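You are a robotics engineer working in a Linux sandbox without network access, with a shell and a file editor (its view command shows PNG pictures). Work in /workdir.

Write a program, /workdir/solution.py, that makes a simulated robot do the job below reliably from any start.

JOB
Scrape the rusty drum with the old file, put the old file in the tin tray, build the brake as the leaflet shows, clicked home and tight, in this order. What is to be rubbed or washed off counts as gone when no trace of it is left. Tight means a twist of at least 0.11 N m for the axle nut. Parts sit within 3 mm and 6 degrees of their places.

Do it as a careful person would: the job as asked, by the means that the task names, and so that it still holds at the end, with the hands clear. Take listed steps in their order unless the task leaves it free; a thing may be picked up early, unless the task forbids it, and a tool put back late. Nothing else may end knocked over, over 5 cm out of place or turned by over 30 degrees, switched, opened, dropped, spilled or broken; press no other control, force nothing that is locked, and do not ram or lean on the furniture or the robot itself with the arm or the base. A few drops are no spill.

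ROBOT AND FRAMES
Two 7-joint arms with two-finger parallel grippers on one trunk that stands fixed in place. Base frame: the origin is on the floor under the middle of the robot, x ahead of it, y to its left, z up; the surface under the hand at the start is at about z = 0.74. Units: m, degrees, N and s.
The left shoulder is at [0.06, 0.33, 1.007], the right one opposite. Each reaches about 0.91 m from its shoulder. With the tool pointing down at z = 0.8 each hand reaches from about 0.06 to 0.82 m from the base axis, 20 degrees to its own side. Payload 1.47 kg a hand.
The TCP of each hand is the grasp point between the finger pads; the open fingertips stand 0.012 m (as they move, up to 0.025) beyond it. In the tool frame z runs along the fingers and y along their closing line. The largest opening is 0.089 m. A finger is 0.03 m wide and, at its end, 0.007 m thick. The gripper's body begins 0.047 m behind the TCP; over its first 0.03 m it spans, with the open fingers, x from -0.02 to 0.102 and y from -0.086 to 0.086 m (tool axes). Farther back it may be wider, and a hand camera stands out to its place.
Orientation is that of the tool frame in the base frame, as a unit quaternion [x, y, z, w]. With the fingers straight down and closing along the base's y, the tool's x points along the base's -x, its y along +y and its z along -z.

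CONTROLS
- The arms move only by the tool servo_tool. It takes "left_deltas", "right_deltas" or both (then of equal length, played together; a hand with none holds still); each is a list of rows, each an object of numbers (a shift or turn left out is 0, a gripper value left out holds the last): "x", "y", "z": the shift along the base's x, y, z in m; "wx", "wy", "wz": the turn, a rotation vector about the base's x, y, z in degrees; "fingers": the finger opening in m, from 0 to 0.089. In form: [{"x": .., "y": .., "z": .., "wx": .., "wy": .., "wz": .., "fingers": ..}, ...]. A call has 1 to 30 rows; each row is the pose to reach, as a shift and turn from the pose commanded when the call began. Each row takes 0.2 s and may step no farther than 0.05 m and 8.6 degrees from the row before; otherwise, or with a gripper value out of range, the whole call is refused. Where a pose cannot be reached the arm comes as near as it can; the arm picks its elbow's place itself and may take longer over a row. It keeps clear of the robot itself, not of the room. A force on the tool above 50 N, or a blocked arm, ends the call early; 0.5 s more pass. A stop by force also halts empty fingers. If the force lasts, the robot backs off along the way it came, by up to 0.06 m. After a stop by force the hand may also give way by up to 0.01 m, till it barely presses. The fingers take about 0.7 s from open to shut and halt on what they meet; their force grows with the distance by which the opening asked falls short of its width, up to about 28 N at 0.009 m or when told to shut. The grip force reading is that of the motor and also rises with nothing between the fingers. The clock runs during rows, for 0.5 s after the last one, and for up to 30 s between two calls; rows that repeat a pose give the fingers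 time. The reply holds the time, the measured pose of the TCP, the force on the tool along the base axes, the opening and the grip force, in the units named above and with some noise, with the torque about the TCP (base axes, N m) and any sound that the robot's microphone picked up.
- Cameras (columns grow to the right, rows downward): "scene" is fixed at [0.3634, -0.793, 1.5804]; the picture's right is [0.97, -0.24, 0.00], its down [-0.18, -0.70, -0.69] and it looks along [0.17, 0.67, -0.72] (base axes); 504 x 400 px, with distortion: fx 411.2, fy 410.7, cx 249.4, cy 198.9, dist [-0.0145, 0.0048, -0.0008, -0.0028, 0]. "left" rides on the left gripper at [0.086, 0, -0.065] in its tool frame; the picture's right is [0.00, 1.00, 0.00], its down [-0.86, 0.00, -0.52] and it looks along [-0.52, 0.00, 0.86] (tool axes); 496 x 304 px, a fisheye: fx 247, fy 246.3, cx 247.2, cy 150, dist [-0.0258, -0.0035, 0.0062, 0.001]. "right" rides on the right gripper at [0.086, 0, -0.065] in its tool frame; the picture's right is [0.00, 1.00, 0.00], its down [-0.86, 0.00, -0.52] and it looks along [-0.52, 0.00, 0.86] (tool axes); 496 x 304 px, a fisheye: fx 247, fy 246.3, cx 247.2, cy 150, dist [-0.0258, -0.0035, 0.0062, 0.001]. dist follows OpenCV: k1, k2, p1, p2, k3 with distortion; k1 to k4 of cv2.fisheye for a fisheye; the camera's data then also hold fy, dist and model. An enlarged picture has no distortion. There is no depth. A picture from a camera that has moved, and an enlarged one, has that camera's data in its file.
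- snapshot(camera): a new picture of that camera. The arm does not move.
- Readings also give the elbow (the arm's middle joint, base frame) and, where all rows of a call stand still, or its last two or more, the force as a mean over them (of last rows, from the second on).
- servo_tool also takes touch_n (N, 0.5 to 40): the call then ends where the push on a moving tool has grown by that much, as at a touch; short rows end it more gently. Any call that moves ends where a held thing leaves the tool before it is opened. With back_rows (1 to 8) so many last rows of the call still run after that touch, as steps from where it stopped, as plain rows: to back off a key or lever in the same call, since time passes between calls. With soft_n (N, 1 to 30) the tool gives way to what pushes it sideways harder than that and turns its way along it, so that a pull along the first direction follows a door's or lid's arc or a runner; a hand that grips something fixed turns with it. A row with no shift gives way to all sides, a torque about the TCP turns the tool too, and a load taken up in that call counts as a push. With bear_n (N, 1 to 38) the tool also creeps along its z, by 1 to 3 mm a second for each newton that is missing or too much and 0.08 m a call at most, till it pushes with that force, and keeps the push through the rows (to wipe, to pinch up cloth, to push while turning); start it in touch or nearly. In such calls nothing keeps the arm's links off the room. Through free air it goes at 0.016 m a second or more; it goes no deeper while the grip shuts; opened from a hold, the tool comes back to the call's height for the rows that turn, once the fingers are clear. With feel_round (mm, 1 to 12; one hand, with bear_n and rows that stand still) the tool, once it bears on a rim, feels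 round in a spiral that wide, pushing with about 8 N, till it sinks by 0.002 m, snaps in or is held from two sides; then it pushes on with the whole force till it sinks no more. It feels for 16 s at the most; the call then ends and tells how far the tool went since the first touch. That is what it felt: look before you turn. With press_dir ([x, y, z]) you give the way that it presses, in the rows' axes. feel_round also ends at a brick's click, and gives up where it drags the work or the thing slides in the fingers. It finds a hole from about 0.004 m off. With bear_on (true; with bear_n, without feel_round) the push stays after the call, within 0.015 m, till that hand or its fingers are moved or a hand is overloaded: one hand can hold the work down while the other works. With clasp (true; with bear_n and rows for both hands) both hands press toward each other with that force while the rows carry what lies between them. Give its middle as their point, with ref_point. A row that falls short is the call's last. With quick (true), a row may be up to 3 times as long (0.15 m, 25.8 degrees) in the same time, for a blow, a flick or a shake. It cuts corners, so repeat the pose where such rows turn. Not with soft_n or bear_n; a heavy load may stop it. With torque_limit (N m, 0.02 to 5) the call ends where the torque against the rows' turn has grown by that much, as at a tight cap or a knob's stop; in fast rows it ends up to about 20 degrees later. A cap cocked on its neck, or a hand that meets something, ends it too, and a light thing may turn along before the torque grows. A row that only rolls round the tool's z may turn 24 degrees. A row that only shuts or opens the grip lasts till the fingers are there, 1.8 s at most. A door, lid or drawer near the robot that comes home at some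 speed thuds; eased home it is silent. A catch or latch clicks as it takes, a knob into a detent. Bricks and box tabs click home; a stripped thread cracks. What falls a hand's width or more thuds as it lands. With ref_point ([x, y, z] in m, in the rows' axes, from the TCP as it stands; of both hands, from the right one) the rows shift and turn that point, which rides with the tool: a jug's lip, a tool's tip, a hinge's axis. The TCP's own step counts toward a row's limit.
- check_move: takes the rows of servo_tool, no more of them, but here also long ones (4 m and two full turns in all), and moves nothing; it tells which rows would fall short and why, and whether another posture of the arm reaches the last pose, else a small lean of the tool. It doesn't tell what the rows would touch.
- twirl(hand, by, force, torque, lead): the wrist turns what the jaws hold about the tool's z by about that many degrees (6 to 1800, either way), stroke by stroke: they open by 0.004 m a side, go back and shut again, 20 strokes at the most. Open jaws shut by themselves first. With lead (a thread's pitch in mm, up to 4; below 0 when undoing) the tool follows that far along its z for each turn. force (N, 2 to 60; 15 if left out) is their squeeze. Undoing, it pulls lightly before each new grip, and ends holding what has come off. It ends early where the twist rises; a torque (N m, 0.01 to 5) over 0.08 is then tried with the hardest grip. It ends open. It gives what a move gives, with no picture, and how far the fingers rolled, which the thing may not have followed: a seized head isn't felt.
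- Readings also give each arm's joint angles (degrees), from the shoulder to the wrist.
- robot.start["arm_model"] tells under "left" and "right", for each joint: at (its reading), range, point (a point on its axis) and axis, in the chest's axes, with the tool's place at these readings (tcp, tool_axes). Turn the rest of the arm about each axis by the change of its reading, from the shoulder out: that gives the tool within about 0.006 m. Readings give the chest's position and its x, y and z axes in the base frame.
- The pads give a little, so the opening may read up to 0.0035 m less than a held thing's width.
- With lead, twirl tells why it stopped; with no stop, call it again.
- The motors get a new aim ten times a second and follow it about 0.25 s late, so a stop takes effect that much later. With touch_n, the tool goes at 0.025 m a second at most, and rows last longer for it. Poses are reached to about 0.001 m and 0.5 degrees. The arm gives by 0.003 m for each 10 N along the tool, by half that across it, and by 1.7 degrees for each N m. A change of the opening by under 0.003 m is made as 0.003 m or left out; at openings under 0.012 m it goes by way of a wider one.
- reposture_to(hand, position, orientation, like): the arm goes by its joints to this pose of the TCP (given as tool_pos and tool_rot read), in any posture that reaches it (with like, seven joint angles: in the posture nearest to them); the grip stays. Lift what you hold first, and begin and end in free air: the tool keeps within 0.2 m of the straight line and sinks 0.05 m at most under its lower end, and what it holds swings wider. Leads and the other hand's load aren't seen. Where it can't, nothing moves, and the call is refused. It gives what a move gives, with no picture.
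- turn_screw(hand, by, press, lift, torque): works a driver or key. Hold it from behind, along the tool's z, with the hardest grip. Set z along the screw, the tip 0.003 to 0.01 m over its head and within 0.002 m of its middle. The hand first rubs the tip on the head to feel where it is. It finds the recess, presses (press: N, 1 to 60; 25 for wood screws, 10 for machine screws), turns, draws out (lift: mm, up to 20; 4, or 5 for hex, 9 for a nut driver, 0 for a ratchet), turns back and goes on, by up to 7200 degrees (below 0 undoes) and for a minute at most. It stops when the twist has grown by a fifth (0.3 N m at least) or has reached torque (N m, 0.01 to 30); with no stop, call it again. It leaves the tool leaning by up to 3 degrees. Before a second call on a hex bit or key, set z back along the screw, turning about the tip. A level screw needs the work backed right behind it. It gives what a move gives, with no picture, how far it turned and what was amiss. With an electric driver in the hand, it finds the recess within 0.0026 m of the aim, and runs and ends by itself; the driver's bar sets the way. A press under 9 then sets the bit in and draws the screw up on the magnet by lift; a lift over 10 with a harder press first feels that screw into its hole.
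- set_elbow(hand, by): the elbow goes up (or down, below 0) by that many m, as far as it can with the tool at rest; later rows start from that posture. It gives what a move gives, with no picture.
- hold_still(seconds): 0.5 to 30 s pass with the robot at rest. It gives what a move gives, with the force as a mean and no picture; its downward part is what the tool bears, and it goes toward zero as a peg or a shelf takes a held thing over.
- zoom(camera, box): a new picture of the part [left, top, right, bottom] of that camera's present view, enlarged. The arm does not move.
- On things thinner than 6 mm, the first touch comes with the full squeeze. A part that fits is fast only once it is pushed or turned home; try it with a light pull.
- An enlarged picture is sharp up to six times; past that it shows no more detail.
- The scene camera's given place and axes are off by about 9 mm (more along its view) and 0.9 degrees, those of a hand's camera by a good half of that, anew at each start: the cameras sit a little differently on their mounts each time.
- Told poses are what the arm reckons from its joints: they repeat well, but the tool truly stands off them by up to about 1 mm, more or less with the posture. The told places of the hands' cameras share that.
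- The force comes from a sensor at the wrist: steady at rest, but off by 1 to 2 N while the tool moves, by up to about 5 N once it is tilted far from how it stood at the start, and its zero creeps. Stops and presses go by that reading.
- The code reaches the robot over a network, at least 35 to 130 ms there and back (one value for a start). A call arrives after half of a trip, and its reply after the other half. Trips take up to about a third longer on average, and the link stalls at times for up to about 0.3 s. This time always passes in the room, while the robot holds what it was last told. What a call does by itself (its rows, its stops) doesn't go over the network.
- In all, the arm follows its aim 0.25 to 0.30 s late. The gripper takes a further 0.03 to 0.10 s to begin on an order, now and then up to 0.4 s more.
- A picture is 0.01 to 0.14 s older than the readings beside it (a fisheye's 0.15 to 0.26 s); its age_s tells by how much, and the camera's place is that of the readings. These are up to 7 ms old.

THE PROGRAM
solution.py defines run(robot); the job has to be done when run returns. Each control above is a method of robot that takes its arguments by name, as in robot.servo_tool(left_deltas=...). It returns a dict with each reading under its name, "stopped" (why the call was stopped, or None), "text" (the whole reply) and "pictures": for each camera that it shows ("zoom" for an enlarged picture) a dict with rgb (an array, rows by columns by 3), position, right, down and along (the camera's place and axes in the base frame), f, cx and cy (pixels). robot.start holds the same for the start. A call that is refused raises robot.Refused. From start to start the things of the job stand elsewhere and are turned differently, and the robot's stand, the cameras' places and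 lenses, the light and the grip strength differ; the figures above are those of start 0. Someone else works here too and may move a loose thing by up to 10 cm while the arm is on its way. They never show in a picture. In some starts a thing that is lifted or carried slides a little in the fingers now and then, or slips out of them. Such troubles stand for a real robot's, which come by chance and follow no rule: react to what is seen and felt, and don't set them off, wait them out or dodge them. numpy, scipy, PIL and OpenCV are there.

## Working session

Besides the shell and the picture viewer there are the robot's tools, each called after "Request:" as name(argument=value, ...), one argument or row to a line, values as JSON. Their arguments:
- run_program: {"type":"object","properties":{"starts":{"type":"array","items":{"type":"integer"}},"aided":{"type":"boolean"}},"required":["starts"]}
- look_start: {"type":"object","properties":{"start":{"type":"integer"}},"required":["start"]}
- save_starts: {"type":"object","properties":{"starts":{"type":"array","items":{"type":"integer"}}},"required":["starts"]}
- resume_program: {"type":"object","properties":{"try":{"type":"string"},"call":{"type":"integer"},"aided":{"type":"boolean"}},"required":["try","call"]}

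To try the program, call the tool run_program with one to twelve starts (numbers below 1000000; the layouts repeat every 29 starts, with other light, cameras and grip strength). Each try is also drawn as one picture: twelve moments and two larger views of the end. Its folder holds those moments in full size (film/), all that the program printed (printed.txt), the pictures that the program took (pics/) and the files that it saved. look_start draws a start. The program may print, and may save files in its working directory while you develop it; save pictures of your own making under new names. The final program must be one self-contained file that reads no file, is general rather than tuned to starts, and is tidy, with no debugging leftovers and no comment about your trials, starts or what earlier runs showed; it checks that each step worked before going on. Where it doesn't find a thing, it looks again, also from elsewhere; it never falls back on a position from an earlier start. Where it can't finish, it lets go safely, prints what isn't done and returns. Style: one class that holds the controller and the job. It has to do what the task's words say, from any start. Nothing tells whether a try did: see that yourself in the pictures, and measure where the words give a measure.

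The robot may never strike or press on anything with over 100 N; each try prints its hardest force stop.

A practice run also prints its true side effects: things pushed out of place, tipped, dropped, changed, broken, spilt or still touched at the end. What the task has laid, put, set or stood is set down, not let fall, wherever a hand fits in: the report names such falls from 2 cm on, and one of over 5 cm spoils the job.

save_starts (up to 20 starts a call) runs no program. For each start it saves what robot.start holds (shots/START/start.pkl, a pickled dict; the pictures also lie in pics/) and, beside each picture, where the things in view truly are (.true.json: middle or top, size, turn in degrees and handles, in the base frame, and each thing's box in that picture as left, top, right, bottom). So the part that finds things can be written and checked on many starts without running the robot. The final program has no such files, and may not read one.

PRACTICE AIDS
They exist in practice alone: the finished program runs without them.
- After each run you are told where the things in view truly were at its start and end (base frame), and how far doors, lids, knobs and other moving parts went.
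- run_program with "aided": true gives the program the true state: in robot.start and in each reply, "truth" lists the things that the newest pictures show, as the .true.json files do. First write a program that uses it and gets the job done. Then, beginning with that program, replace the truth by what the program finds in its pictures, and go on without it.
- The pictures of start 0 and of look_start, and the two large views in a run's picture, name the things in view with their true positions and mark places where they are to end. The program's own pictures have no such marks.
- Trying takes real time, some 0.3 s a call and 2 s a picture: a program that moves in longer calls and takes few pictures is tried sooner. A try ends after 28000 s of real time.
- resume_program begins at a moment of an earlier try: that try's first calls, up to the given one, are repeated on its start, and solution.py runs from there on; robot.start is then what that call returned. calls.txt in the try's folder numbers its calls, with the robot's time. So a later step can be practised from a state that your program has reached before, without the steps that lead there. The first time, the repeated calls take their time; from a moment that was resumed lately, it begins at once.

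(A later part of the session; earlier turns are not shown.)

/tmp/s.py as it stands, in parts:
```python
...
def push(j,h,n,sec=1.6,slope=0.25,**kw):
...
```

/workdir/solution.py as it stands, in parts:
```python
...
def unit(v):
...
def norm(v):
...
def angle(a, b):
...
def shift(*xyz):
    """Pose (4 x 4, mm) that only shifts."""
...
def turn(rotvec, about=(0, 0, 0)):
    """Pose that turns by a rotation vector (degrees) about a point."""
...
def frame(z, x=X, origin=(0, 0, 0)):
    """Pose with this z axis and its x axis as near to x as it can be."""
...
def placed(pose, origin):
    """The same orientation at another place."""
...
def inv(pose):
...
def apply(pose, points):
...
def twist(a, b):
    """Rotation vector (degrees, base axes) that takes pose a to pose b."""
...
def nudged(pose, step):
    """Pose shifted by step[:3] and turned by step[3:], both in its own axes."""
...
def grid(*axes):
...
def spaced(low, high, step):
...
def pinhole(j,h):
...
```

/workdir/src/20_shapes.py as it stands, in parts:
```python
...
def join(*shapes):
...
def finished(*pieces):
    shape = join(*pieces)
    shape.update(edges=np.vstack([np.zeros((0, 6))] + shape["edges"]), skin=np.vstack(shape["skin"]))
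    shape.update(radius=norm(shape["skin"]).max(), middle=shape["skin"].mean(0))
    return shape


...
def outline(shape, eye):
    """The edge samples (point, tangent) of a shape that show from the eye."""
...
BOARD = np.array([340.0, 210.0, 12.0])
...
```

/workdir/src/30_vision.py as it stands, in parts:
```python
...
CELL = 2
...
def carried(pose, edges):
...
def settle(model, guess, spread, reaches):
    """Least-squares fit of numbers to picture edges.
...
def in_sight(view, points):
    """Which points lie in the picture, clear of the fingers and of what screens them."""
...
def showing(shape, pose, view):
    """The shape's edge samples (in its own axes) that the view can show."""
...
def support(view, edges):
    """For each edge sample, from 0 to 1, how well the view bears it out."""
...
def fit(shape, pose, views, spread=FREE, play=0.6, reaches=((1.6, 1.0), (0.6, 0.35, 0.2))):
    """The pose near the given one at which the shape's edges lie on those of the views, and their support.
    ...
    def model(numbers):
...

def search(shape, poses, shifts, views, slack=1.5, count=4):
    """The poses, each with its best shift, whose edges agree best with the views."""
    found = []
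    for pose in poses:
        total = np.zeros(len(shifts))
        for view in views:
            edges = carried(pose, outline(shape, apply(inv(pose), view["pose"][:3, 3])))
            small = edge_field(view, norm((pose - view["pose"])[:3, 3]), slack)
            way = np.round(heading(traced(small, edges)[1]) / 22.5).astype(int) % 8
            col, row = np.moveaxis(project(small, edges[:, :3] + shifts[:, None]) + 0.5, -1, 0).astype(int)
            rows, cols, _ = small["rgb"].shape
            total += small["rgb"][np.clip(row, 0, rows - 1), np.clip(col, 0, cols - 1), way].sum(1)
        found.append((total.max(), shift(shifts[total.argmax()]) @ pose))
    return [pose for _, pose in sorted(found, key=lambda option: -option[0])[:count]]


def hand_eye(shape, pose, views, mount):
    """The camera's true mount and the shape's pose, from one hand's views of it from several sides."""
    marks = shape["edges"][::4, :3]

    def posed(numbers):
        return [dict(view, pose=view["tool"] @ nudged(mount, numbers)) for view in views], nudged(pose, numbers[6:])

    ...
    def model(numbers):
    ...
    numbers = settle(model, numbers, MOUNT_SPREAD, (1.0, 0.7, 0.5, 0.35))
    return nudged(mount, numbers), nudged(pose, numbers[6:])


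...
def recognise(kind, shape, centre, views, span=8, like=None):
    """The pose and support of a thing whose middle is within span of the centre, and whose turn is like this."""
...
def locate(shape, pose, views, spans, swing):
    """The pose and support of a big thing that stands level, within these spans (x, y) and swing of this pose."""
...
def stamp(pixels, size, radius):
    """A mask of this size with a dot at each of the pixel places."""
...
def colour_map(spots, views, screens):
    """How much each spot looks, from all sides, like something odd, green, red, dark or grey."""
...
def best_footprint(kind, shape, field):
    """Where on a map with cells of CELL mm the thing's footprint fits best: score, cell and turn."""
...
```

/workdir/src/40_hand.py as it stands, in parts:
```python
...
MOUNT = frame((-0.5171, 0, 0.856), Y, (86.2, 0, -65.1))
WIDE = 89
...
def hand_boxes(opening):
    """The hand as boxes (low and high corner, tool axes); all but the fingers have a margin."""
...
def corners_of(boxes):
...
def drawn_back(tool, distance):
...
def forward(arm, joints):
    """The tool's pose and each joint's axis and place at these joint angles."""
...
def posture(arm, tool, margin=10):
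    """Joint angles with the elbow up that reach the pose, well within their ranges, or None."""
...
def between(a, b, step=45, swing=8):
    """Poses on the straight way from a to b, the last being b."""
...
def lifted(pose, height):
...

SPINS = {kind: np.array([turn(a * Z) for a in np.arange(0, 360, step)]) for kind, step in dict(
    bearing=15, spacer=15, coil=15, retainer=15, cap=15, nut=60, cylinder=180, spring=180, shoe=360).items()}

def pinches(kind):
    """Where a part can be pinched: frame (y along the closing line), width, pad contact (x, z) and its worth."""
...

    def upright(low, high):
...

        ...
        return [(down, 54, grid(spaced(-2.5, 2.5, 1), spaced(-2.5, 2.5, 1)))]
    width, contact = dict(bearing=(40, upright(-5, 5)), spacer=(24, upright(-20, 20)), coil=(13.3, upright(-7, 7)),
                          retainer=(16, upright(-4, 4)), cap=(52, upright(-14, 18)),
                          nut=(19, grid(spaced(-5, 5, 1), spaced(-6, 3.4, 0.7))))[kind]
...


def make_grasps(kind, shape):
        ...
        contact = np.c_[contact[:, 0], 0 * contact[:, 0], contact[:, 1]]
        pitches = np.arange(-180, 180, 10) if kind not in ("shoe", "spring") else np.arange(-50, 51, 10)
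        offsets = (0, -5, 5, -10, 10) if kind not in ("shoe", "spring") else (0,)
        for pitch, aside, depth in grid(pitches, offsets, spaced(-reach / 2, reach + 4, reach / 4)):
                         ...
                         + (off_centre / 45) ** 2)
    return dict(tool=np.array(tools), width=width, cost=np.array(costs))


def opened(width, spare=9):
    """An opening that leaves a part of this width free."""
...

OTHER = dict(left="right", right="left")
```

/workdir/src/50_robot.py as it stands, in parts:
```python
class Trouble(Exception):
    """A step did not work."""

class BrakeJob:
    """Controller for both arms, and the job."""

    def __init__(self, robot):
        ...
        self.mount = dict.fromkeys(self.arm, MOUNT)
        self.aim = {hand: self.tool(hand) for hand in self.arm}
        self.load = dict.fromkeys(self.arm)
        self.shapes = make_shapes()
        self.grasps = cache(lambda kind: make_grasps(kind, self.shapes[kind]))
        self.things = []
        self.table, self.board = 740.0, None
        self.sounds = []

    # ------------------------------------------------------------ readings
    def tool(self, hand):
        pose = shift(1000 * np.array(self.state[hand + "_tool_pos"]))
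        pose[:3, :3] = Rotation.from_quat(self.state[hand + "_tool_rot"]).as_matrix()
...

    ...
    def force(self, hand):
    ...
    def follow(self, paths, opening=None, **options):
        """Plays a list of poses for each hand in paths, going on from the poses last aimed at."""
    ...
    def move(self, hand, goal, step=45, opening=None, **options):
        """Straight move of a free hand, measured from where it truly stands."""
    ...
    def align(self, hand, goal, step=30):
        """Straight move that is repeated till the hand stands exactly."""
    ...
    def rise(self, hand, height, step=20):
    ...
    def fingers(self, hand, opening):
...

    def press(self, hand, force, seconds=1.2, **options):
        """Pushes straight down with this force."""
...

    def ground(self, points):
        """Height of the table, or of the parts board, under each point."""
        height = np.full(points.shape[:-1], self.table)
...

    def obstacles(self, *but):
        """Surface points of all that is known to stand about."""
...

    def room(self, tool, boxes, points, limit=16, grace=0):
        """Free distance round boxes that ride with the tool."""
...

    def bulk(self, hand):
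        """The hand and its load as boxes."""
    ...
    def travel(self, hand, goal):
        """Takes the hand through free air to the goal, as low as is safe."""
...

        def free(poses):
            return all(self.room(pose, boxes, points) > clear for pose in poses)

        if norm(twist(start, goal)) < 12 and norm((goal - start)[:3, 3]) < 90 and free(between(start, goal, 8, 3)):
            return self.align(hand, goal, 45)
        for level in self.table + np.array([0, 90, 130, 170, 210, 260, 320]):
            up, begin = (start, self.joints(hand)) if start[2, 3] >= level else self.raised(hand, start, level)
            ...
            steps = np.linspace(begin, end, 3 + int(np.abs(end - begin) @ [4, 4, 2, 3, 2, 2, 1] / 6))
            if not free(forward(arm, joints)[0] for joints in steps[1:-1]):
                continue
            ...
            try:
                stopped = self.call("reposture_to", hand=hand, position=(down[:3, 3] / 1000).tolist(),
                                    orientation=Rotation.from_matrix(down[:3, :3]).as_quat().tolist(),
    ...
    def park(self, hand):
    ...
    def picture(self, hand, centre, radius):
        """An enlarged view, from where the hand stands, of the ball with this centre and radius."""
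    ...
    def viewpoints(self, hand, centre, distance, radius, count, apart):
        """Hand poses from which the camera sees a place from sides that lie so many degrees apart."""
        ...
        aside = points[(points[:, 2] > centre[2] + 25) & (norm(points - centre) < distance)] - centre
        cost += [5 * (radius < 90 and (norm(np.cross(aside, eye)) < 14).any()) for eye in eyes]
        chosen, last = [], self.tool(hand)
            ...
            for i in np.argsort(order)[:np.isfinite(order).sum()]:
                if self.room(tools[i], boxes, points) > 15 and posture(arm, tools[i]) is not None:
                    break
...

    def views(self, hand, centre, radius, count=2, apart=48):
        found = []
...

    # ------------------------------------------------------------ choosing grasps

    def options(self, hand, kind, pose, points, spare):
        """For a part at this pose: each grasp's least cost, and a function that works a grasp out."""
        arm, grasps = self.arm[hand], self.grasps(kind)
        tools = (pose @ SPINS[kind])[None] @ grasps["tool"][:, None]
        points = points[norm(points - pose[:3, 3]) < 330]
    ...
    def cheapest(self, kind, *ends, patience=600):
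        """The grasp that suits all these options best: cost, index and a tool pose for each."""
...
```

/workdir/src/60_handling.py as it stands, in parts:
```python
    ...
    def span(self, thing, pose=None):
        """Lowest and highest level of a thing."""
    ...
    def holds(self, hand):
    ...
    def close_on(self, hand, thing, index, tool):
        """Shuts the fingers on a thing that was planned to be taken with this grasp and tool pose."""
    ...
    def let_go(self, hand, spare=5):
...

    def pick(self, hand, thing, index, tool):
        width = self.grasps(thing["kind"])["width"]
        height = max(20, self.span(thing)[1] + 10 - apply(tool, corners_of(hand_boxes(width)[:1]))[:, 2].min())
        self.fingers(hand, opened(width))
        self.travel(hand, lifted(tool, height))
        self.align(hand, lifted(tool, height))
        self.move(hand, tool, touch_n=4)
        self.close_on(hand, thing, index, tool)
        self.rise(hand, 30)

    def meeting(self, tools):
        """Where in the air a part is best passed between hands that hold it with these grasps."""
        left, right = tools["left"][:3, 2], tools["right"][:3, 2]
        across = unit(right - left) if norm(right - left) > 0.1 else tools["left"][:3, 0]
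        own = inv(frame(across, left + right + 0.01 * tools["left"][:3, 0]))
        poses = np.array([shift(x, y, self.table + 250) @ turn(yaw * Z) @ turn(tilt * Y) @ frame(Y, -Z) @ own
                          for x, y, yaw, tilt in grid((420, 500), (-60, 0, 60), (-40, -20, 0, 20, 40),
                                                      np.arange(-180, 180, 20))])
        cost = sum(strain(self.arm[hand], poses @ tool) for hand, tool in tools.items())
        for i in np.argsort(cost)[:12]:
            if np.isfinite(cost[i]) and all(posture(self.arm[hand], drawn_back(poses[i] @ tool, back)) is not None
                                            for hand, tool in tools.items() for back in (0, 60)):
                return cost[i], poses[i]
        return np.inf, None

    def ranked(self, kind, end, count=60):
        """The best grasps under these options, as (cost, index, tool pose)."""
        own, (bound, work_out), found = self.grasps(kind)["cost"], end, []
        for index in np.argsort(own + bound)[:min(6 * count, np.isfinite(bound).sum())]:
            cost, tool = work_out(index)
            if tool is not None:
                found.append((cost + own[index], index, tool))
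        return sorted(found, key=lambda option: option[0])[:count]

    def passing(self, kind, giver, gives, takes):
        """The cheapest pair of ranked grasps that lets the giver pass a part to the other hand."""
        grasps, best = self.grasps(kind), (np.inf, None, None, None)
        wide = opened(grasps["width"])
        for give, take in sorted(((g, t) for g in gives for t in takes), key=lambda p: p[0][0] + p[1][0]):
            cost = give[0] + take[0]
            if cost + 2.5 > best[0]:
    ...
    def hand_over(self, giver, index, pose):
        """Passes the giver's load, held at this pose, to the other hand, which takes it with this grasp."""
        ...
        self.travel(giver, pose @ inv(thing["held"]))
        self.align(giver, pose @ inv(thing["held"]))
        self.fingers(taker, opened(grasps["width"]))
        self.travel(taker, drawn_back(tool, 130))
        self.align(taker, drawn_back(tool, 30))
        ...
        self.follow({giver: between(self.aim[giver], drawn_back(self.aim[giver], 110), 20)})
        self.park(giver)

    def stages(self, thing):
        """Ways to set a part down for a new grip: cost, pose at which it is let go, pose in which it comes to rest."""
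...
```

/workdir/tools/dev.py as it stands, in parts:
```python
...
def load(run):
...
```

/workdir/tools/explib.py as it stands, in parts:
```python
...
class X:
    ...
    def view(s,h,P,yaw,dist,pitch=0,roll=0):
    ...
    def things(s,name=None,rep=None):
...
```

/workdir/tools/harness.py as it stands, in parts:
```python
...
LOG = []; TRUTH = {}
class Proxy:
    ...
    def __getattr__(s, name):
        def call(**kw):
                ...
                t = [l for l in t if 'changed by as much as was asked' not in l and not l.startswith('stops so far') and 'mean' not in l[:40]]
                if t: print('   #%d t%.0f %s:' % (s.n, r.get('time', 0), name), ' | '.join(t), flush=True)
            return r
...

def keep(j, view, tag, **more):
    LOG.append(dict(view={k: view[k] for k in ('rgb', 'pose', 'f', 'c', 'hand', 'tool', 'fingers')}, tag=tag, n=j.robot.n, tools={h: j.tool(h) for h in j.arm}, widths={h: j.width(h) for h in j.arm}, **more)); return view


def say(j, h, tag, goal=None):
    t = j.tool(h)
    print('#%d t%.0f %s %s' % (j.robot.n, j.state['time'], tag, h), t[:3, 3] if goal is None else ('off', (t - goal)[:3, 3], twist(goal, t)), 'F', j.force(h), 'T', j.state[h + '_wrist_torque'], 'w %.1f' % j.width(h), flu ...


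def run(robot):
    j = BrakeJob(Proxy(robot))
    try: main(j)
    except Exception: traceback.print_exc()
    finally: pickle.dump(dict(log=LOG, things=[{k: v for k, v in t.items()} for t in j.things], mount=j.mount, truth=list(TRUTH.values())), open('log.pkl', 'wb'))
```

View /workdir/view/a.png

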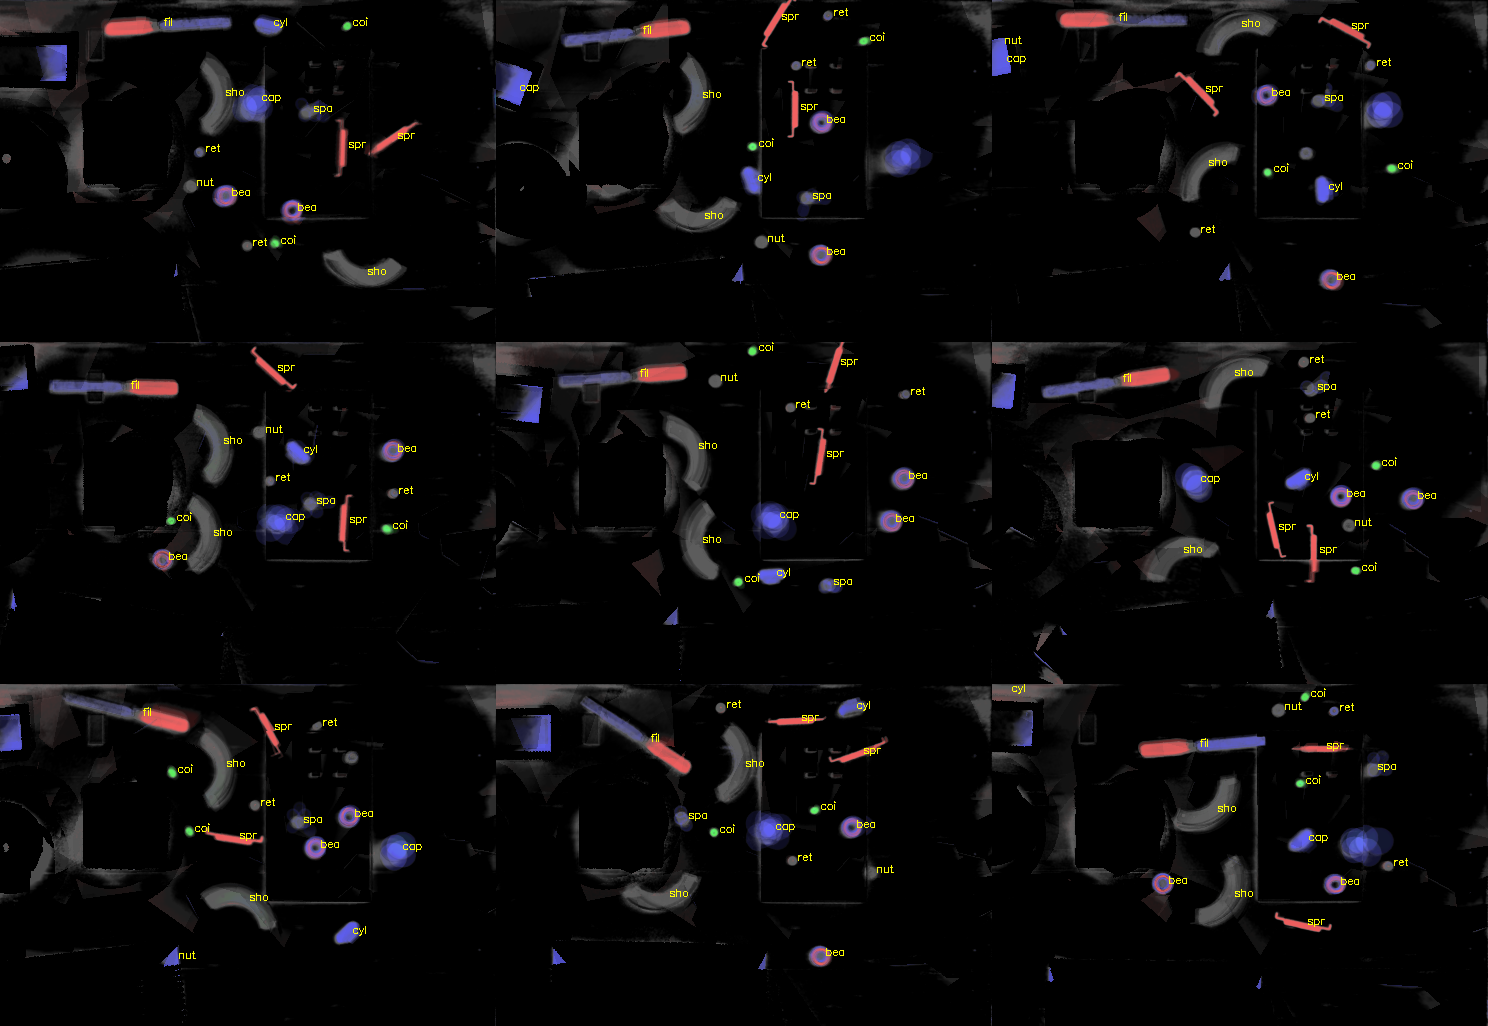

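```bash
cd /workdir
python3 - <<'EOF'
s=open('src/40_hand.py').read()
a=s.index("SPINS = {"); b=s.index("def pinches")
s=s[:a]+'''def symmetries(kind):
    """The turns that leave a part looking the same."""
    step = dict(nut=60, cylinder=180, spring=180, shoe=360, file=360).get(kind, 15)
    flips = (0,) if kind in ("nut", "cap", "cylinder", "spring") else (0, 180)
    return np.array([turn(flip * X, 15 * Z * (kind == "shoe")) @ turn(spin * Z)
                     for flip in flips for spin in range(0, 360, step)])


'''+s[b:]
s=s.replace("coil=(13.3, upright(-7, 7))","coil=(13.3, upright(-6.5, 6.5))").replace("cap=(52, upright(-14, 18))","cap=(51.5, upright(-14, 18))")
s=s.replace('''        pitches = np.arange(-180, 180, 10) if kind not in ("shoe", "spring") else np.arange(-50, 51, 10)
''','''        pitches = np.arange(-180, 180, 10) if kind in ("cylinder", "nut", "cap") else \\
            np.arange(-50, 51, 10) if kind in ("shoe", "spring") else np.arange(-90, 91, 10)
''')
s=s.replace("return dict(tool=np.array(tools), width=width, cost=np.array(costs))","return dict(tool=np.array(tools), width=width, cost=np.array(costs), spins=symmetries(kind))")
s=s.replace('''OTHER = dict(left="right", right="left")''','''OTHER = dict(left="right", right="left")
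HEADROOM = 58

# ---------------------------------------------------------------- the job

# What lies about: how many of each, and the colour by which it is told from the bench.
STOCK = dict(file=(1, "odd"), shoe=(2, "odd"), spring=(2, "red"), bearing=(2, "odd"), cap=(1, "grey"),
             cylinder=(1, "odd"), spacer=(1, "dark"), coil=(2, "green"), nut=(1, "odd"), retainer=(2, "odd"))

# The leaflet's steps: part, its pose on the backing plate, the height from which it is brought down, the push.
STEPS = [("cylinder", shift(66, 0, 18), 8, 16),
         ("shoe", turn(90 * Z), 30, 12), ("shoe", turn(-90 * Z), 30, 12),
         ("spring", shift(40, 0, 22), 12, 14), ("spring", shift(-40, 0, 22), 12, 14),
         ("coil", shift(0, 69, 22.5), 26, 5), ("coil", shift(0, -69, 22.5), 26, 5),
         ("retainer", shift(0, 69, 33), 12, 16), ("retainer", shift(0, -69, 33), 12, 16),
         ("bearing", shift(0, 0, 18), 86, 16), ("spacer", shift(0, 0, 44), 74, 8),
         ("drum", shift(0, 0, 3), 0, 0),
         ("bearing", shift(0, 0, 70), 34, 16), ("nut", shift(0, 0, 82), 22, 5), ("cap", shift(0, 0, 82), 34, 16)]

# The bench in the axes of the plate, which is bolted to it: its top, and the places that are looked over.
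BENCH = np.array([(-284, -640), (400, 742)])
TILES = [(-130, 130), (-130, 450), (160, 470), (160, 200), (50, -280), (-170, -250)]''')
open('src/40_hand.py','w').write(s)

s=open('src/50_robot.py').read()
s=s.replace('''        self.things = []
        self.table, self.board = 740.0, None
        self.sounds = []
''','''        self.bias = {hand: np.zeros(3) for hand in self.arm}
        self.aim = {hand: self.tool(hand) for hand in self.arm}
        self.things, self.plate, self.board, self.table = [], None, None, 740.0
''').replace('''        self.aim = {hand: self.tool(hand) for hand in self.arm}
        self.load =''','''        self.load =''')
s=s.replace('''pose = shift(1000 * np.array(self.state[hand + "_tool_pos"]))''','''pose = shift(1000 * np.array(self.state[hand + "_tool_pos"]) + self.bias[hand])''')
s=s.replace("position=(down[:3, 3] / 1000).tolist(),","position=((down[:3, 3] - self.bias[hand]) / 1000).tolist(),")
a=s.index("    def press("); b=s.index("    def obstacles(")
s=s[:a]+'''    def press(self, hand, force, seconds=1.6, **options):
        """Pushes down with this force; the push leans toward the shoulder, since the arm gives away from it."""
        way = unit(0.23 * unit((self.arm[hand]["shoulder"] - self.tool(hand)[:3, 3]) * [1, 1, 0]) - Z)
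        return self.follow({hand: [self.aim[hand]] * round(seconds / 0.2)}, bear_n=force, press_dir=way.tolist(),
                           **options)

    def unload(self, hand, free):
        """Gives way till the hand feels what it felt in free air."""
        self.move(hand, self.tool(hand))
        for _ in range(4):
            if norm(push := self.force(hand) - free) < 1.5:
                return
            self.follow({hand: [shift(push * [0.12, 0.12, 0.3]) @ self.aim[hand]] * 3})

    def ground(self, points):
        """Height of the table, the parts board or the backing plate under each point."""
        height = np.full(points.shape[:-1], self.table)
        if self.board is not None:
            height[(np.abs(apply(inv(self.board), points)[..., :2]) < BOARD[:2] / 2).all(-1)] += BOARD[2]
        return height

'''+s[b:]
s=s.replace('''Height of the table, the parts board or the backing plate under''','''Height of the table, or of the parts board, under''')
s=s.replace('''        def free(poses):
            return all(self.room(pose, boxes, points) > clear for pose in poses)

        if norm(twist(start, goal)) < 12 and norm((goal - start)[:3, 3]) < 90 and free(between(start, goal, 8, 3)):
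            return self.align(hand, goal, 45)
''','''        def free(poses, headroom=0):
            return all(self.room(pose, boxes, points) > clear and self.above(pose, boxes) > headroom for pose in poses)

        if norm(twist(start, goal)) < 12 and norm((goal - start)[:2, 3]) < 15 and free(between(start, goal, 8, 3)):
            return self.align(hand, goal, 45)
''')
s=s.replace("if not free(forward(arm, joints)[0] for joints in steps[1:-1]):","if not free((forward(arm, joints)[0] for joints in steps[1:-1]), HEADROOM - 5):")
s=s.replace('''    def bulk(self, hand):''','''    def above(self, tool, boxes):
        """Height of the boxes' lowest corner over the table."""
        return apply(tool, corners_of(boxes))[:, 2].min() - self.table

    def bulk(self, hand):''')
s=s.replace("cost += [5 * (radius < 90 and","cost += [30 * (radius < 90 and")
s=s.replace("if self.room(tools[i], boxes, points) > 15 and posture(arm, tools[i]) is not None:","if self.above(tools[i], boxes) > HEADROOM and self.room(tools[i], boxes, points) > 15 \\\n                        and posture(arm, tools[i]) is not None:")
a=s.index("    def views("); b=s.index("    # ------------------------------------------------------------ choosing grasps")
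grasping=s[b:]
s=s[:a]+'''    def views(self, centre, radius, count=2, apart=48, hand=None):
        """Views of the ball with this centre and radius, by the given hand or else by the nearer one."""
        hand = hand or min(self.arm, key=lambda side: norm(self.arm[side]["shoulder"] - centre) + 60 * (side == "right"))
        self.park(OTHER[hand])
        if radius > 90 and self.load[hand] is None and self.width(hand) < WIDE - 3:
            self.fingers(hand, WIDE)
        found = []
        for tool in self.viewpoints(hand, centre, np.interp(radius, (70, 115, 250), (165, 250, 440)), radius, count, apart):
            self.travel(hand, tool)
            found.append(self.picture(hand, centre, radius))
        return found

    def screened(self, views, thing):
        """The views, each knowing which other things may hide this one."""
        centre, radius = self.ball(thing)
        screens = [(self.shapes[other["kind"]], other["pose"]) for other in self.things if other is not thing
                   and other["kind"] != "board" and norm(self.ball(other)[0] - centre) < self.ball(other)[1] + radius + 30]
        return [dict(view, screens=screens) for view in views]

    def ball(self, thing):
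        """Centre and radius of a ball round the thing."""
        shape = self.shapes[thing["kind"]]
        return apply(thing["pose"], shape["middle"]), shape["size"]

    def glance(self, hand, thing, spread, span=3):
        """One look at a thing from where the hand stands: its pose and support, which is None if too little shows.

        spread tells how far it may be off along and about the axes of the pose spread[1].
        """
        shape, pose, (centre, radius), (limits, axes) = self.shapes[thing["kind"]], thing["pose"], self.ball(thing), spread
        (view,) = self.screened([self.picture(hand, centre, radius + 12)], thing)
        shown = showing(shape, pose, view)
        if len(shown) < 20:
            return pose, None
        axes = placed(axes, centre)
        ways = [np.array([0.0]) if limit < 0.5 else spaced(-span, span, 1) for limit in limits[:3]]
        start = search(shape, [pose], grid(*ways) @ axes[:3, :3].T, [view], 1, 1, shown)[0]
        step = settle(lambda s: [(view, carried(nudged(axes, s) @ inv(axes) @ pose, shown))],
                      np.r_[(start - pose)[:3, 3] @ axes[:3, :3], 0, 0, 0], limits, (2, 1.3, 0.9, 0.6, 0.35, 0.2))
        pose = nudged(axes, step) @ inv(axes) @ pose
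        return pose, support(view, carried(pose, shown)).mean()

'''
open('src/50_robot.py','w').write(s)
grasping=grasping.replace("(pose @ SPINS[kind])[None]",'(pose @ grasps["spins"])[None]')
open('src/58_grasping.py','w').write(grasping)

s=open('src/30_vision.py').read()
s=s.replace('''def search(shape, poses, shifts, views, slack=1.5, count=4):''','''def search(shape, poses, shifts, views, slack, count, shown=None):''')
s=s.replace('''            edges = carried(pose, outline(shape, apply(inv(pose), view["pose"][:3, 3])))
''','''            edges = carried(pose, outline(shape, apply(inv(pose), view["pose"][:3, 3])) if shown is None else shown)
''')
s=s.replace('''def hand_eye(''','''def pinhole(lens, tool):
    """A hand's fisheye picture as a view."""
    inner = np.array([[lens["f"], 0, lens["cx"]], [0, lens["fy"], lens["cy"]], [0, 0, 1]])
    outer = np.array([[260.0, 0, 400], [0, 260, 220], [0, 0, 1]])
    maps = cv2.fisheye.initUndistortRectifyMap(inner, np.array(lens["dist"], float), np.eye(3), outer, (800, 440), cv2.CV_32FC1)
    return dict(rgb=cv2.remap(lens["rgb"], *maps, cv2.INTER_LINEAR), pose=tool @ MOUNT, f=outer[0, 0], c=outer[:2, 2],
                tool=tool, fingers=hand_boxes(WIDE)[:8])


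def hand_eye(''')
s=s.replace('''    """The camera's true mount and the shape's pose, from one hand's views of it from several sides."""''','''    """The camera's true mount, the shape's pose and its support, from one hand's views of it from several sides."""''')
s=s.replace('''    return nudged(mount, numbers), nudged(pose, numbers[6:])
''','''    return nudged(mount, numbers), nudged(pose, numbers[6:]), np.mean([support(*pair).mean() for pair in model(numbers)])
''')
open('src/30_vision.py','w').write(s)
s=open('src/20_shapes.py').read()
s=s.replace('''    shape.update(radius=norm(shape["skin"]).max(), middle=shape["skin"].mean(0))
''','''    middle = shape["skin"].mean(0)
    shape.update(radius=norm(shape["skin"]).max(), middle=middle, size=norm(shape["skin"] - middle).max())
''')
open('src/20_shapes.py','w').write(s)
EOF
cat > src/55_survey.py <<'EOF'
    # ------------------------------------------------------------ finding things

    def all(self, kind):
        return [thing for thing in self.things if thing["kind"] == kind]

    def forget(self, thing):
        self.things = [other for other in self.things if other is not thing]

    def missing(self):
        return [kind for kind, (count, _) in STOCK.items() for _ in range(count - len(self.all(kind)))]

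    def on_bench(self, x, y, height=0):
        """Pose at this place on the table, in the axes of the plate."""
        return self.plate @ shift(x, y, height - 60)

    def find_plate(self):
        """Finds the backing plate, and by it how the cameras truly sit and how the two arms agree."""
        shape, starts = self.shapes["plate"], [pinhole(self.lens[hand], self.tool(hand)) for hand in self.arm]
        places = grid(spaced(-200, 200, 4), spaced(-250, 250, 4), (-20, 0, 20))
        self.plate = search(shape, [shift(600, 0, self.table + 60)], places, starts, 6, 1)[0]
        self.things = [dict(kind="plate", pose=self.plate, fixed=True)]
        sheet = locate(self.shapes["leaflet"], self.on_bench(270, -30), starts, (100, 190), 18)[0]
        self.things.append(dict(kind="leaflet", pose=sheet))
        seen = {}
        for hand in self.arm:
            for count in (4, 6):
                views = self.views(self.plate[:3, 3] + 20 * Z, 115, count, hand=hand)
                self.mount[hand], seen[hand], borne = hand_eye(shape, self.plate, views, MOUNT)
                if borne > 0.7:
                    break
            else:
                raise Trouble("the backing plate was not found")
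        self.bias["right"] = (seen["left"] - seen["right"])[:3, 3]
        self.aim["right"] = self.tool("right")
        self.plate = frame(Z, seen["left"][:3, 0] + seen["right"][:3, 0], seen["left"][:3, 3])
        self.table, self.things[0]["pose"] = self.plate[2, 3] - 60, self.plate
        self.things.append(dict(kind="block", pose=self.on_bench(-196, -59), fixed=True))

    def find_big(self, views):
        """Finds the board, the leaflet, the drum and the tray, near their last places if they have any."""
        for kind, pose, spans, swing in (("board", self.on_bench(-20, 385), (12, 12), 2),
                                         ("leaflet", self.on_bench(270, -30), (100, 190), 18),
                                         ("drum", self.on_bench(50, -300, 73) @ turn(180 * X), (190, 190), 0),
                                         ("tray", self.on_bench(-160, -320) @ turn(90 * Z), (130, 170), 45)):
            shape, known = self.shapes[kind], self.all(kind)
            if known and known[0].get("fixed"):
                continue
            if known:
                pose = placed(known[0]["pose"], known[0]["pose"][:3, 3] + Z * (kind == "leaflet") * (pose - known[0]["pose"])[2, 3])
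            near = self.facing(views, dict(kind=kind, pose=pose), 0.3)[:6]
            found, borne = locate(shape, pose, near, (16, 16), 3 * bool(swing)) if known else (pose, 0)
            if borne < 0.55:
                found, borne = locate(shape, pose, near, spans, swing)
            if borne > 0.55 or not known and kind == "board":
                self.things = [thing for thing in self.things if thing["kind"] != kind]
                self.things.append(dict(kind=kind, pose=found, fixed=kind == "board"))
        self.board = self.all("board")[0]["pose"]

    def facing(self, views, thing, share):
        """Those views that show at least this share of a thing, nearest first."""
        skin = self.shapes[thing["kind"]]["skin"]
        points = apply(thing["pose"], skin[::len(skin) // 60 + 1])
        return sorted((view for view in views if in_sight(view, points).mean() > share),
                      key=lambda view: norm(view["pose"][:3, 3] - points.mean(0)))

    def examine(self, thing, span=8):
        """Looks closely at a thing that is thought to lie at about its pose; tells whether it is there."""
        centre, radius = self.ball(thing)
        views = self.screened(self.views(centre, max(42, radius + 14)), thing)
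        if len(views) < 2:
            return False
        pose, borne = recognise(thing["kind"], self.shapes[thing["kind"]], centre, views, span, thing["pose"])
        if borne > 0.62:
            thing["pose"] = pose
        return borne > 0.62

    def find_parts(self, views):
        """Guesses from colours where the missing things lie, and makes sure of each from close by."""
        axes = [np.arange(low, high, CELL) for low, high in BENCH.T]
        spots, size = apply(self.plate, grid(*axes, [0])), tuple(map(len, axes))
        on_plate, points = norm((spots - self.plate[:3, 3])[:, :2]) < 97, self.obstacles(*self.all("board"), *self.all("block"))
        spots[:, 2] = np.where(on_plate, self.plate[2, 3], self.ground(spots)) + 5
        fields = {}
        for where, level in ((~on_plate, 0), (on_plate, self.plate[2, 3] + 2)):
            for look, values in colour_map(spots[where], views, points[points[:, 2] > level]).items():
                fields.setdefault(look, np.zeros(size, np.float32)).ravel()[where] = values

        def cells(thing):
            return (apply(inv(self.plate) @ thing["pose"], self.shapes[thing["kind"]]["skin"])[:, :2] - BENCH[0])[:, ::-1] / CELL

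        free = np.ones(size, np.float32)
        for thing in self.all("tray") + self.all("leaflet"):
            cv2.fillConvexPoly(free, cv2.convexHull(cells(thing).astype(np.int32)), 0)
        for kind in self.missing():
            shape, untried = self.shapes[kind], free.copy()
            for _ in range(4):
                score, cell, pose = best_footprint(kind, shape, fields[STOCK[kind][1]] * untried)
                if score < 0.25:
                    break
                thing = dict(kind=kind, pose=placed(pose, spots[cell]) @ shift(-shape["middle"]))
                thing["pose"] = lifted(thing["pose"], spots[cell, 2] - 5 - self.span(thing)[0])
                untried *= 1 - stamp(cells(thing), size, 2)
                if self.examine(thing) and all(norm(self.ball(thing)[0] - self.ball(other)[0]) > 8 for other in self.things):
                    self.things.append(thing)
                    free *= 1 - stamp(cells(thing), size, 2)
                    break

    def survey(self):
        """Looks over the bench, forgets what is no longer in its place and finds what is missing."""
        for aside in ((0, 0), (-40, -90), (40, 90)):
            views = [view for tile in TILES for view in self.views(self.on_bench(*np.add(tile, aside))[:3, 3], 250, 2, 30)]
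            self.find_big(views)
            for thing in [thing for thing in self.things if thing["kind"] in STOCK and not thing.get("fixed")]:
                near = self.facing(self.screened(views, thing), thing, 0.7)[:3]
                pose, shares = fit(self.shapes[thing["kind"]], thing["pose"], near, (0.5, 0.5, 0.5, 1, 1, 1))
                if near and shares.mean() < 0.55:
                    self.forget(thing)
            self.find_parts(views)
            if not self.missing() and self.all("drum") and self.all("tray"):
                return
        raise Trouble("not found: " + ", ".join(self.missing() + [kind for kind in ("drum", "tray") if not self.all(kind)]))

EOF
python3 - <<'EOF'
s=open('/workdir/src/60_handling.py').read()
a=s.index("    def pick("); b=s.index("    def meeting(")
s=s[:a]+'''    def pick(self, hand, thing, index, tool):
        """Takes a thing with this grasp; a last look from just above corrects the tool pose."""
        width = self.grasps(thing["kind"])["width"]
        height = max(18, self.span(thing)[1] + 8 - apply(tool, corners_of(hand_boxes(width)[:1]))[:, 2].min())
        self.park(OTHER[hand])
        self.fingers(hand, opened(width))
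        self.travel(hand, lifted(tool, height))
        self.align(hand, lifted(tool, height))
        pose, borne = self.glance(hand, thing, ((2, 2, 0.3, 0.01, 0.01, 2), np.eye(4)))
        if borne is not None and borne < 0.5:
            self.forget(thing)
            raise Surprise("the " + thing["kind"] + " is not where it was")
        tool, thing["pose"] = shift(apply(pose @ inv(thing["pose"]), tool[:3, 3]) - tool[:3, 3]) @ tool, pose
        self.move(hand, lifted(tool, height))
        self.move(hand, tool, touch_n=4)
        if norm((self.tool(hand) - tool)[:3, 3]) > 2:
            self.rise(hand, height + 10)
            raise Surprise("the fingers met something")
        self.close_on(hand, thing, index, tool)
        self.rise(hand, 30)
        self.check_hold(hand)

    def check_hold(self, hand):
        if not self.holds(hand):
            raise Surprise("the " + self.load[hand]["kind"] + " is not held")

    def check_load(self, hand):
        """Looks how the load truly sits between the fingers."""
        self.check_hold(hand)
        thing, tool = self.load[hand], self.tool(hand)
        thing["pose"] = tool @ thing["held"]
        pose, borne = self.glance(hand, thing, ((1.5, 0.4, 1, 0.5, 4, 0.5), tool))
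        if borne is not None and borne > 0.55:
            thing["held"] = inv(self.tool(hand)) @ pose

    def set_down(self, hand, pose):
        """Puts the load down at this pose, or where it first touches."""
        thing = self.load[hand]
        self.travel(hand, lifted(pose @ inv(thing["held"]), 25))
        self.check_load(hand)
        self.move(hand, lifted(pose @ inv(thing["held"]), 8))
        self.move(hand, lifted(pose @ inv(thing["held"]), -4), touch_n=2)
        self.let_go(hand, 9)
        self.rise(hand, 45)

'''+s[b:]
s=s.replace("        self.travel(taker, drawn_back(tool, 130))","        self.travel(taker, drawn_back(tool, 130))")
s=s.replace('''        self.align(giver, pose @ inv(thing["held"]))
''','''        self.check_load(giver)
        self.align(giver, pose @ inv(thing["held"]))
''').replace('''        self.park(giver)
''','''        self.park(giver)
        self.check_hold(taker)
''')
s+='''
    def fetch(self, kind, goal):
        """Gets a loose part into a hand with a grip that suits the goal; gives the hand and the part's pose there."""
        grasps = self.grasps(kind)
        for _ in range(4):
            plans = [plan for thing in self.all(kind) if not thing.get("fixed") for plan in self.plans(thing, goal)]
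            cost, thing, hand, index, tool, then = min(plans, key=lambda plan: plan[0], default=(np.inf, *[None] * 5))
            if not np.isfinite(cost):
                raise Trouble("there is no way to take the " + kind)
            self.pick(hand, thing, index, tool)
            if "release" in then:
                self.set_down(hand, then["release"] @ inv(grasps["tool"][index]))
                thing["pose"] = then["rest"]
                if not self.examine(thing, 12):
                    self.forget(thing)
                    raise Surprise("the " + kind + " did not stay where it was put")
                continue
            if "meeting" in then:
                self.hand_over(hand, then["index"], then["meeting"])
                hand, index = OTHER[hand], then["index"]
            return hand, then["place"] @ inv(grasps["tool"][index])
        raise Trouble("the " + kind + " could not be turned the right way")

    def plans(self, thing, goal):
        """Ways to get a part to its goal: cost, the part, first hand, grasp and tool pose, and what comes then."""
        kind, points = thing["kind"], self.obstacles(thing)
        takes = {hand: self.options(hand, kind, thing["pose"], points, 9) for hand in self.arm}
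        puts = {hand: self.options(hand, kind, goal, points, 5) for hand in self.arm}
        best = np.inf
        for hand in self.arm:
            cost, index, tools = self.cheapest(kind, takes[hand], puts[hand])
            if index is not None:
                best = min(best, cost)
                yield cost, thing, hand, index, tools[0], dict(place=tools[1])
        for extra, release, rest in sorted(self.stages(thing), key=lambda stage: stage[0]):
            if extra + 3.5 > best:
                break
            after = min(self.cheapest(kind, self.options(hand, kind, rest, points, 9), puts[hand])[0] for hand in self.arm)
            for hand in self.arm:
                cost, index, tools = self.cheapest(kind, takes[hand], self.options(hand, kind, release, points, 5))
                if index is not None:
                    best = min(best, cost := 0.3 * cost + extra + 1.5 + min(after, 25))
                    yield cost, thing, hand, index, tools[0], dict(release=tools[1], rest=rest)
        for hand in self.arm if best > 9 else ():
            cost, give, take, pose = self.passing(kind, hand, self.ranked(kind, takes[hand]), self.ranked(kind, puts[OTHER[hand]]))
            if pose is not None:
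                yield cost + 2, thing, hand, give[1], give[2], dict(meeting=pose, index=take[1], place=take[2])

'''
open('/workdir/src/60_handling.py','w').write(s)
s=open('/workdir/src/50_robot.py').read()
s=s.replace('''class BrakeJob:''','''class Surprise(Trouble):
    """Things are not as they were thought to be."""


class BrakeJob:''')
open('/workdir/src/50_robot.py','w').write(s)
EOF
cat > src/70_brake.py <<'EOF'
    # ------------------------------------------------------------ building the brake

    def seat(self, hand, goal, height, push):
        """Brings the load down onto its place from this height and presses it home."""
        thing = self.load[hand]
        self.travel(hand, lifted(goal @ inv(thing["held"]), height + 8))
        self.check_load(hand)
        tool = goal @ inv(thing["held"])
        self.align(hand, lifted(tool, height))
        self.rest()
        free = self.force(hand)

        def short():
            return (self.tool(hand) - tool)[2, 3]

        self.move(hand, lifted(tool, -3), touch_n=3)
        if short() > 2:
            self.press(hand, 6)
        if short() > 2:
            self.press(hand, 10, 0.4, feel_round=3)
        self.press(hand, push)
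        self.unload(hand, free)
        self.let_go(hand)
        self.rise(hand, max(height, 30) + 10)

    def mount_part(self, kind, place, height, push):
        hand, goal = self.fetch(kind, self.plate @ place)
        thing = self.load[hand]
        self.seat(hand, goal, height, push)
        thing.update(pose=goal, fixed=True)

    def recover(self):
        """Empties the hands after a surprise and looks at everything anew."""
        for hand, thing in self.load.items():
            if thing is not None:
                self.load[hand] = None
                self.forget(thing)
                self.fingers(hand, opened(self.width(hand)))
            self.aim[hand] = self.tool(hand)
            if self.above(self.aim[hand], self.bulk(hand)) < 120:
                self.rise(hand, 50)
        self.survey()

    def attempt(self, step, *arguments):
        """Does a step, and after a surprise does it again."""
        for _ in range(5):
            try:
                return step(*arguments)
            except Surprise as surprise:
                print("Looking again:", surprise)
                self.recover()
        raise Trouble("it went wrong too often")
EOF
python3 - <<'EOF'
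s=open('/workdir/tools/harness.py').read()
a=s.index("def keep(")
s=s[:a]+'''def keep(j, view, tag, **more):
    LOG.append(dict(view={k: view[k] for k in ('rgb', 'pose', 'f', 'c', 'hand', 'tool', 'fingers')}, tag=tag, n=j.robot.n, tools={h: j.tool(h) for h in j.arm}, widths={h: j.width(h) for h in j.arm}, **more)); return view


def say(j, h, tag, goal=None):
    t = j.tool(h)
    print('#%d t%.0f %s %s' % (j.robot.n, j.state['time'], tag, h), *([t[:3, 3]] if goal is None else ('off', (t - goal)[:3, 3], twist(goal, t))), 'F', j.force(h), 'w %.1f' % j.width(h), flush=True)


def tap(name, after):
    old = getattr(BrakeJob, name)
    def new(j, *a, **k):
        first = len(LOG); r = old(j, *a, **k); after(j, r, first, *a, **k); return r
    setattr(BrakeJob, name, new)


def mark(first, kind, pose, tag):
    for e in LOG[first:]: e['over'] = [(kind, pose)]; e['tag'] = tag + ' ' + kind


def _glance(j, r, first, hand, th, *a, **k):
    mark(first, th['kind'], r[0], 'held' if th is j.load[hand] else 'glance'); R = j.tool(hand)[:3, :3] if th is j.load[hand] else np.eye(3)
    print('   [%d] %s' % (first, LOG[-1]['tag']), (apply(r[0], j.shapes[th['kind']]['middle']) - j.ball(th)[0]) @ R, twist(th['pose'], r[0]) @ R, 'q', r[1] and round(r[1], 2), flush=True)


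def _examine(j, r, first, th, *a, **k):
    mark(first, th['kind'], th['pose'], 'exam')
    if not r or VERBOSE: print('   [%d] examine' % first, th['kind'], r, j.ball(th)[0], 'tilt %.0f' % angle(th['pose'][:3, 2], Z), flush=True)


VERBOSE = False; CHECK = {}; WATCH = []
tap('picture', lambda j, r, first, *a, **k: keep(j, r, 'view')); tap('glance', _glance); tap('examine', _examine)
tap('survey', lambda j, r, first: print('#%d t%.0f surveyed' % (j.robot.n, j.state['time']), flush=True))
tap('pick', lambda j, r, first, h, th, i, tool: say(j, h, 'picked %s lean %.0f' % (th['kind'], angle(tool[:3, 2], -Z))))
tap('set_down', lambda j, r, first, h, pose: say(j, h, 'set down'))
tap('hand_over', lambda j, r, first, h, *a: say(j, OTHER[h], 'taken over'))
tap('press', lambda j, r, first, h, f, *a, **k: WATCH and say(j, h, '  press %g %s' % (f, k or ''), WATCH[0] @ inv(j.load[h]['held']) if j.load[h] else None))
tap('unload', lambda j, r, first, h, f: WATCH and say(j, h, '  unloaded', WATCH[0] @ inv(j.load[h]['held']) if j.load[h] else None))
tap('move', lambda j, r, first, h, *a, **k: WATCH and 'touch_n' in k and say(j, h, '  touch', WATCH[0] @ inv(j.load[h]['held']) if j.load[h] else None))
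_seat = BrakeJob.seat
def seat_(j, h, goal, *a):
    WATCH[:] = [goal]
    try: return _seat(j, h, goal, *a)
    finally: WATCH.clear()
BrakeJob.seat = seat_
FIELDS = ('things', 'plate', 'board', 'table', 'mount', 'bias')


def checkpoint(j, name):
    CHECK[name] = (j.robot.n, pickle.dumps({k: getattr(j, k) for k in FIELDS})); print('== CHECKPOINT', name, 'call', j.robot.n, 't%.0f' % j.state['time'], flush=True)


def run(robot):
    j = BrakeJob(Proxy(robot))
    if 'RESUME' in globals():
        j.robot.n = RESUME[1]; vars(j).update(pickle.loads(bytes.fromhex(RESUME[2]))); j.aim = {h: j.tool(h) for h in j.arm}
    try: main(j)
    except Exception: traceback.print_exc()
    finally: pickle.dump(dict(log=LOG, things=j.things, mount=j.mount, plate=j.plate, check=CHECK, truth=list(TRUTH.values())), open('log.pkl', 'wb'))
'''
s=s.replace("print('   #%d t%.0f %s:' % (s.n, r.get('time', 0), name), ' | '.join(t), flush=True)","print('   #%d %s:' % (s.n, name[:5]), ' | '.join(t), flush=True)")
open('/workdir/tools/harness.py','w').write(s)
EOF
cat > tools/resume.py <<'EOF'
"resume.py RUN_startS checkpoint script.py: builds solution.py that goes on from that checkpoint"
import sys, pickle, subprocess
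d=pickle.load(open(f'/workdir/runs/{sys.argv[1]}/log.pkl','rb')); n,b=d['check'][sys.argv[2]]
open('/tmp/s.py','w').write('RESUME=(%r,%d,%r)\n'%(sys.argv[2],n,b.hex())+open(sys.argv[3]).read())
subprocess.run(['/workdir/tools/build.sh','/tmp/s.py']); print('call',n)
EOF
cat > a1.py <<'EOF'
def main(j):
    first=int(RESUME[0]) if 'RESUME' in globals() else -1
    if first<0: j.find_plate(); j.survey()
    for n,step in enumerate(STEPS[:11]):
        if n>=first:
            checkpoint(j,str(n)); j.attempt(j.mount_part,*step)
            th=[t for t in j.all(step[0]) if t.get('fixed') and norm((t['pose']-j.plate@step[1])[:2,3])<1 and (step[0]!='shoe' or t['pose'][1,0]*step[1][1,0]>0)][0]; c,r=j.ball(th); k=len(LOG)
            vs=j.screened(j.views(c,max(42,r+14)),th); p,sh=fit(j.shapes[th['kind']],th['pose'],vs); mark(k,th['kind'],p,'seated'); print('   [%d] seated'%k,step[0],(p-th['pose'])[:3,3],twist(th['pose'],p),'q %.2f'%sh.mean())
    checkpoint(j,'11')
EOF
tools/build.sh a1.py
```

```text
1606 solution.py
```

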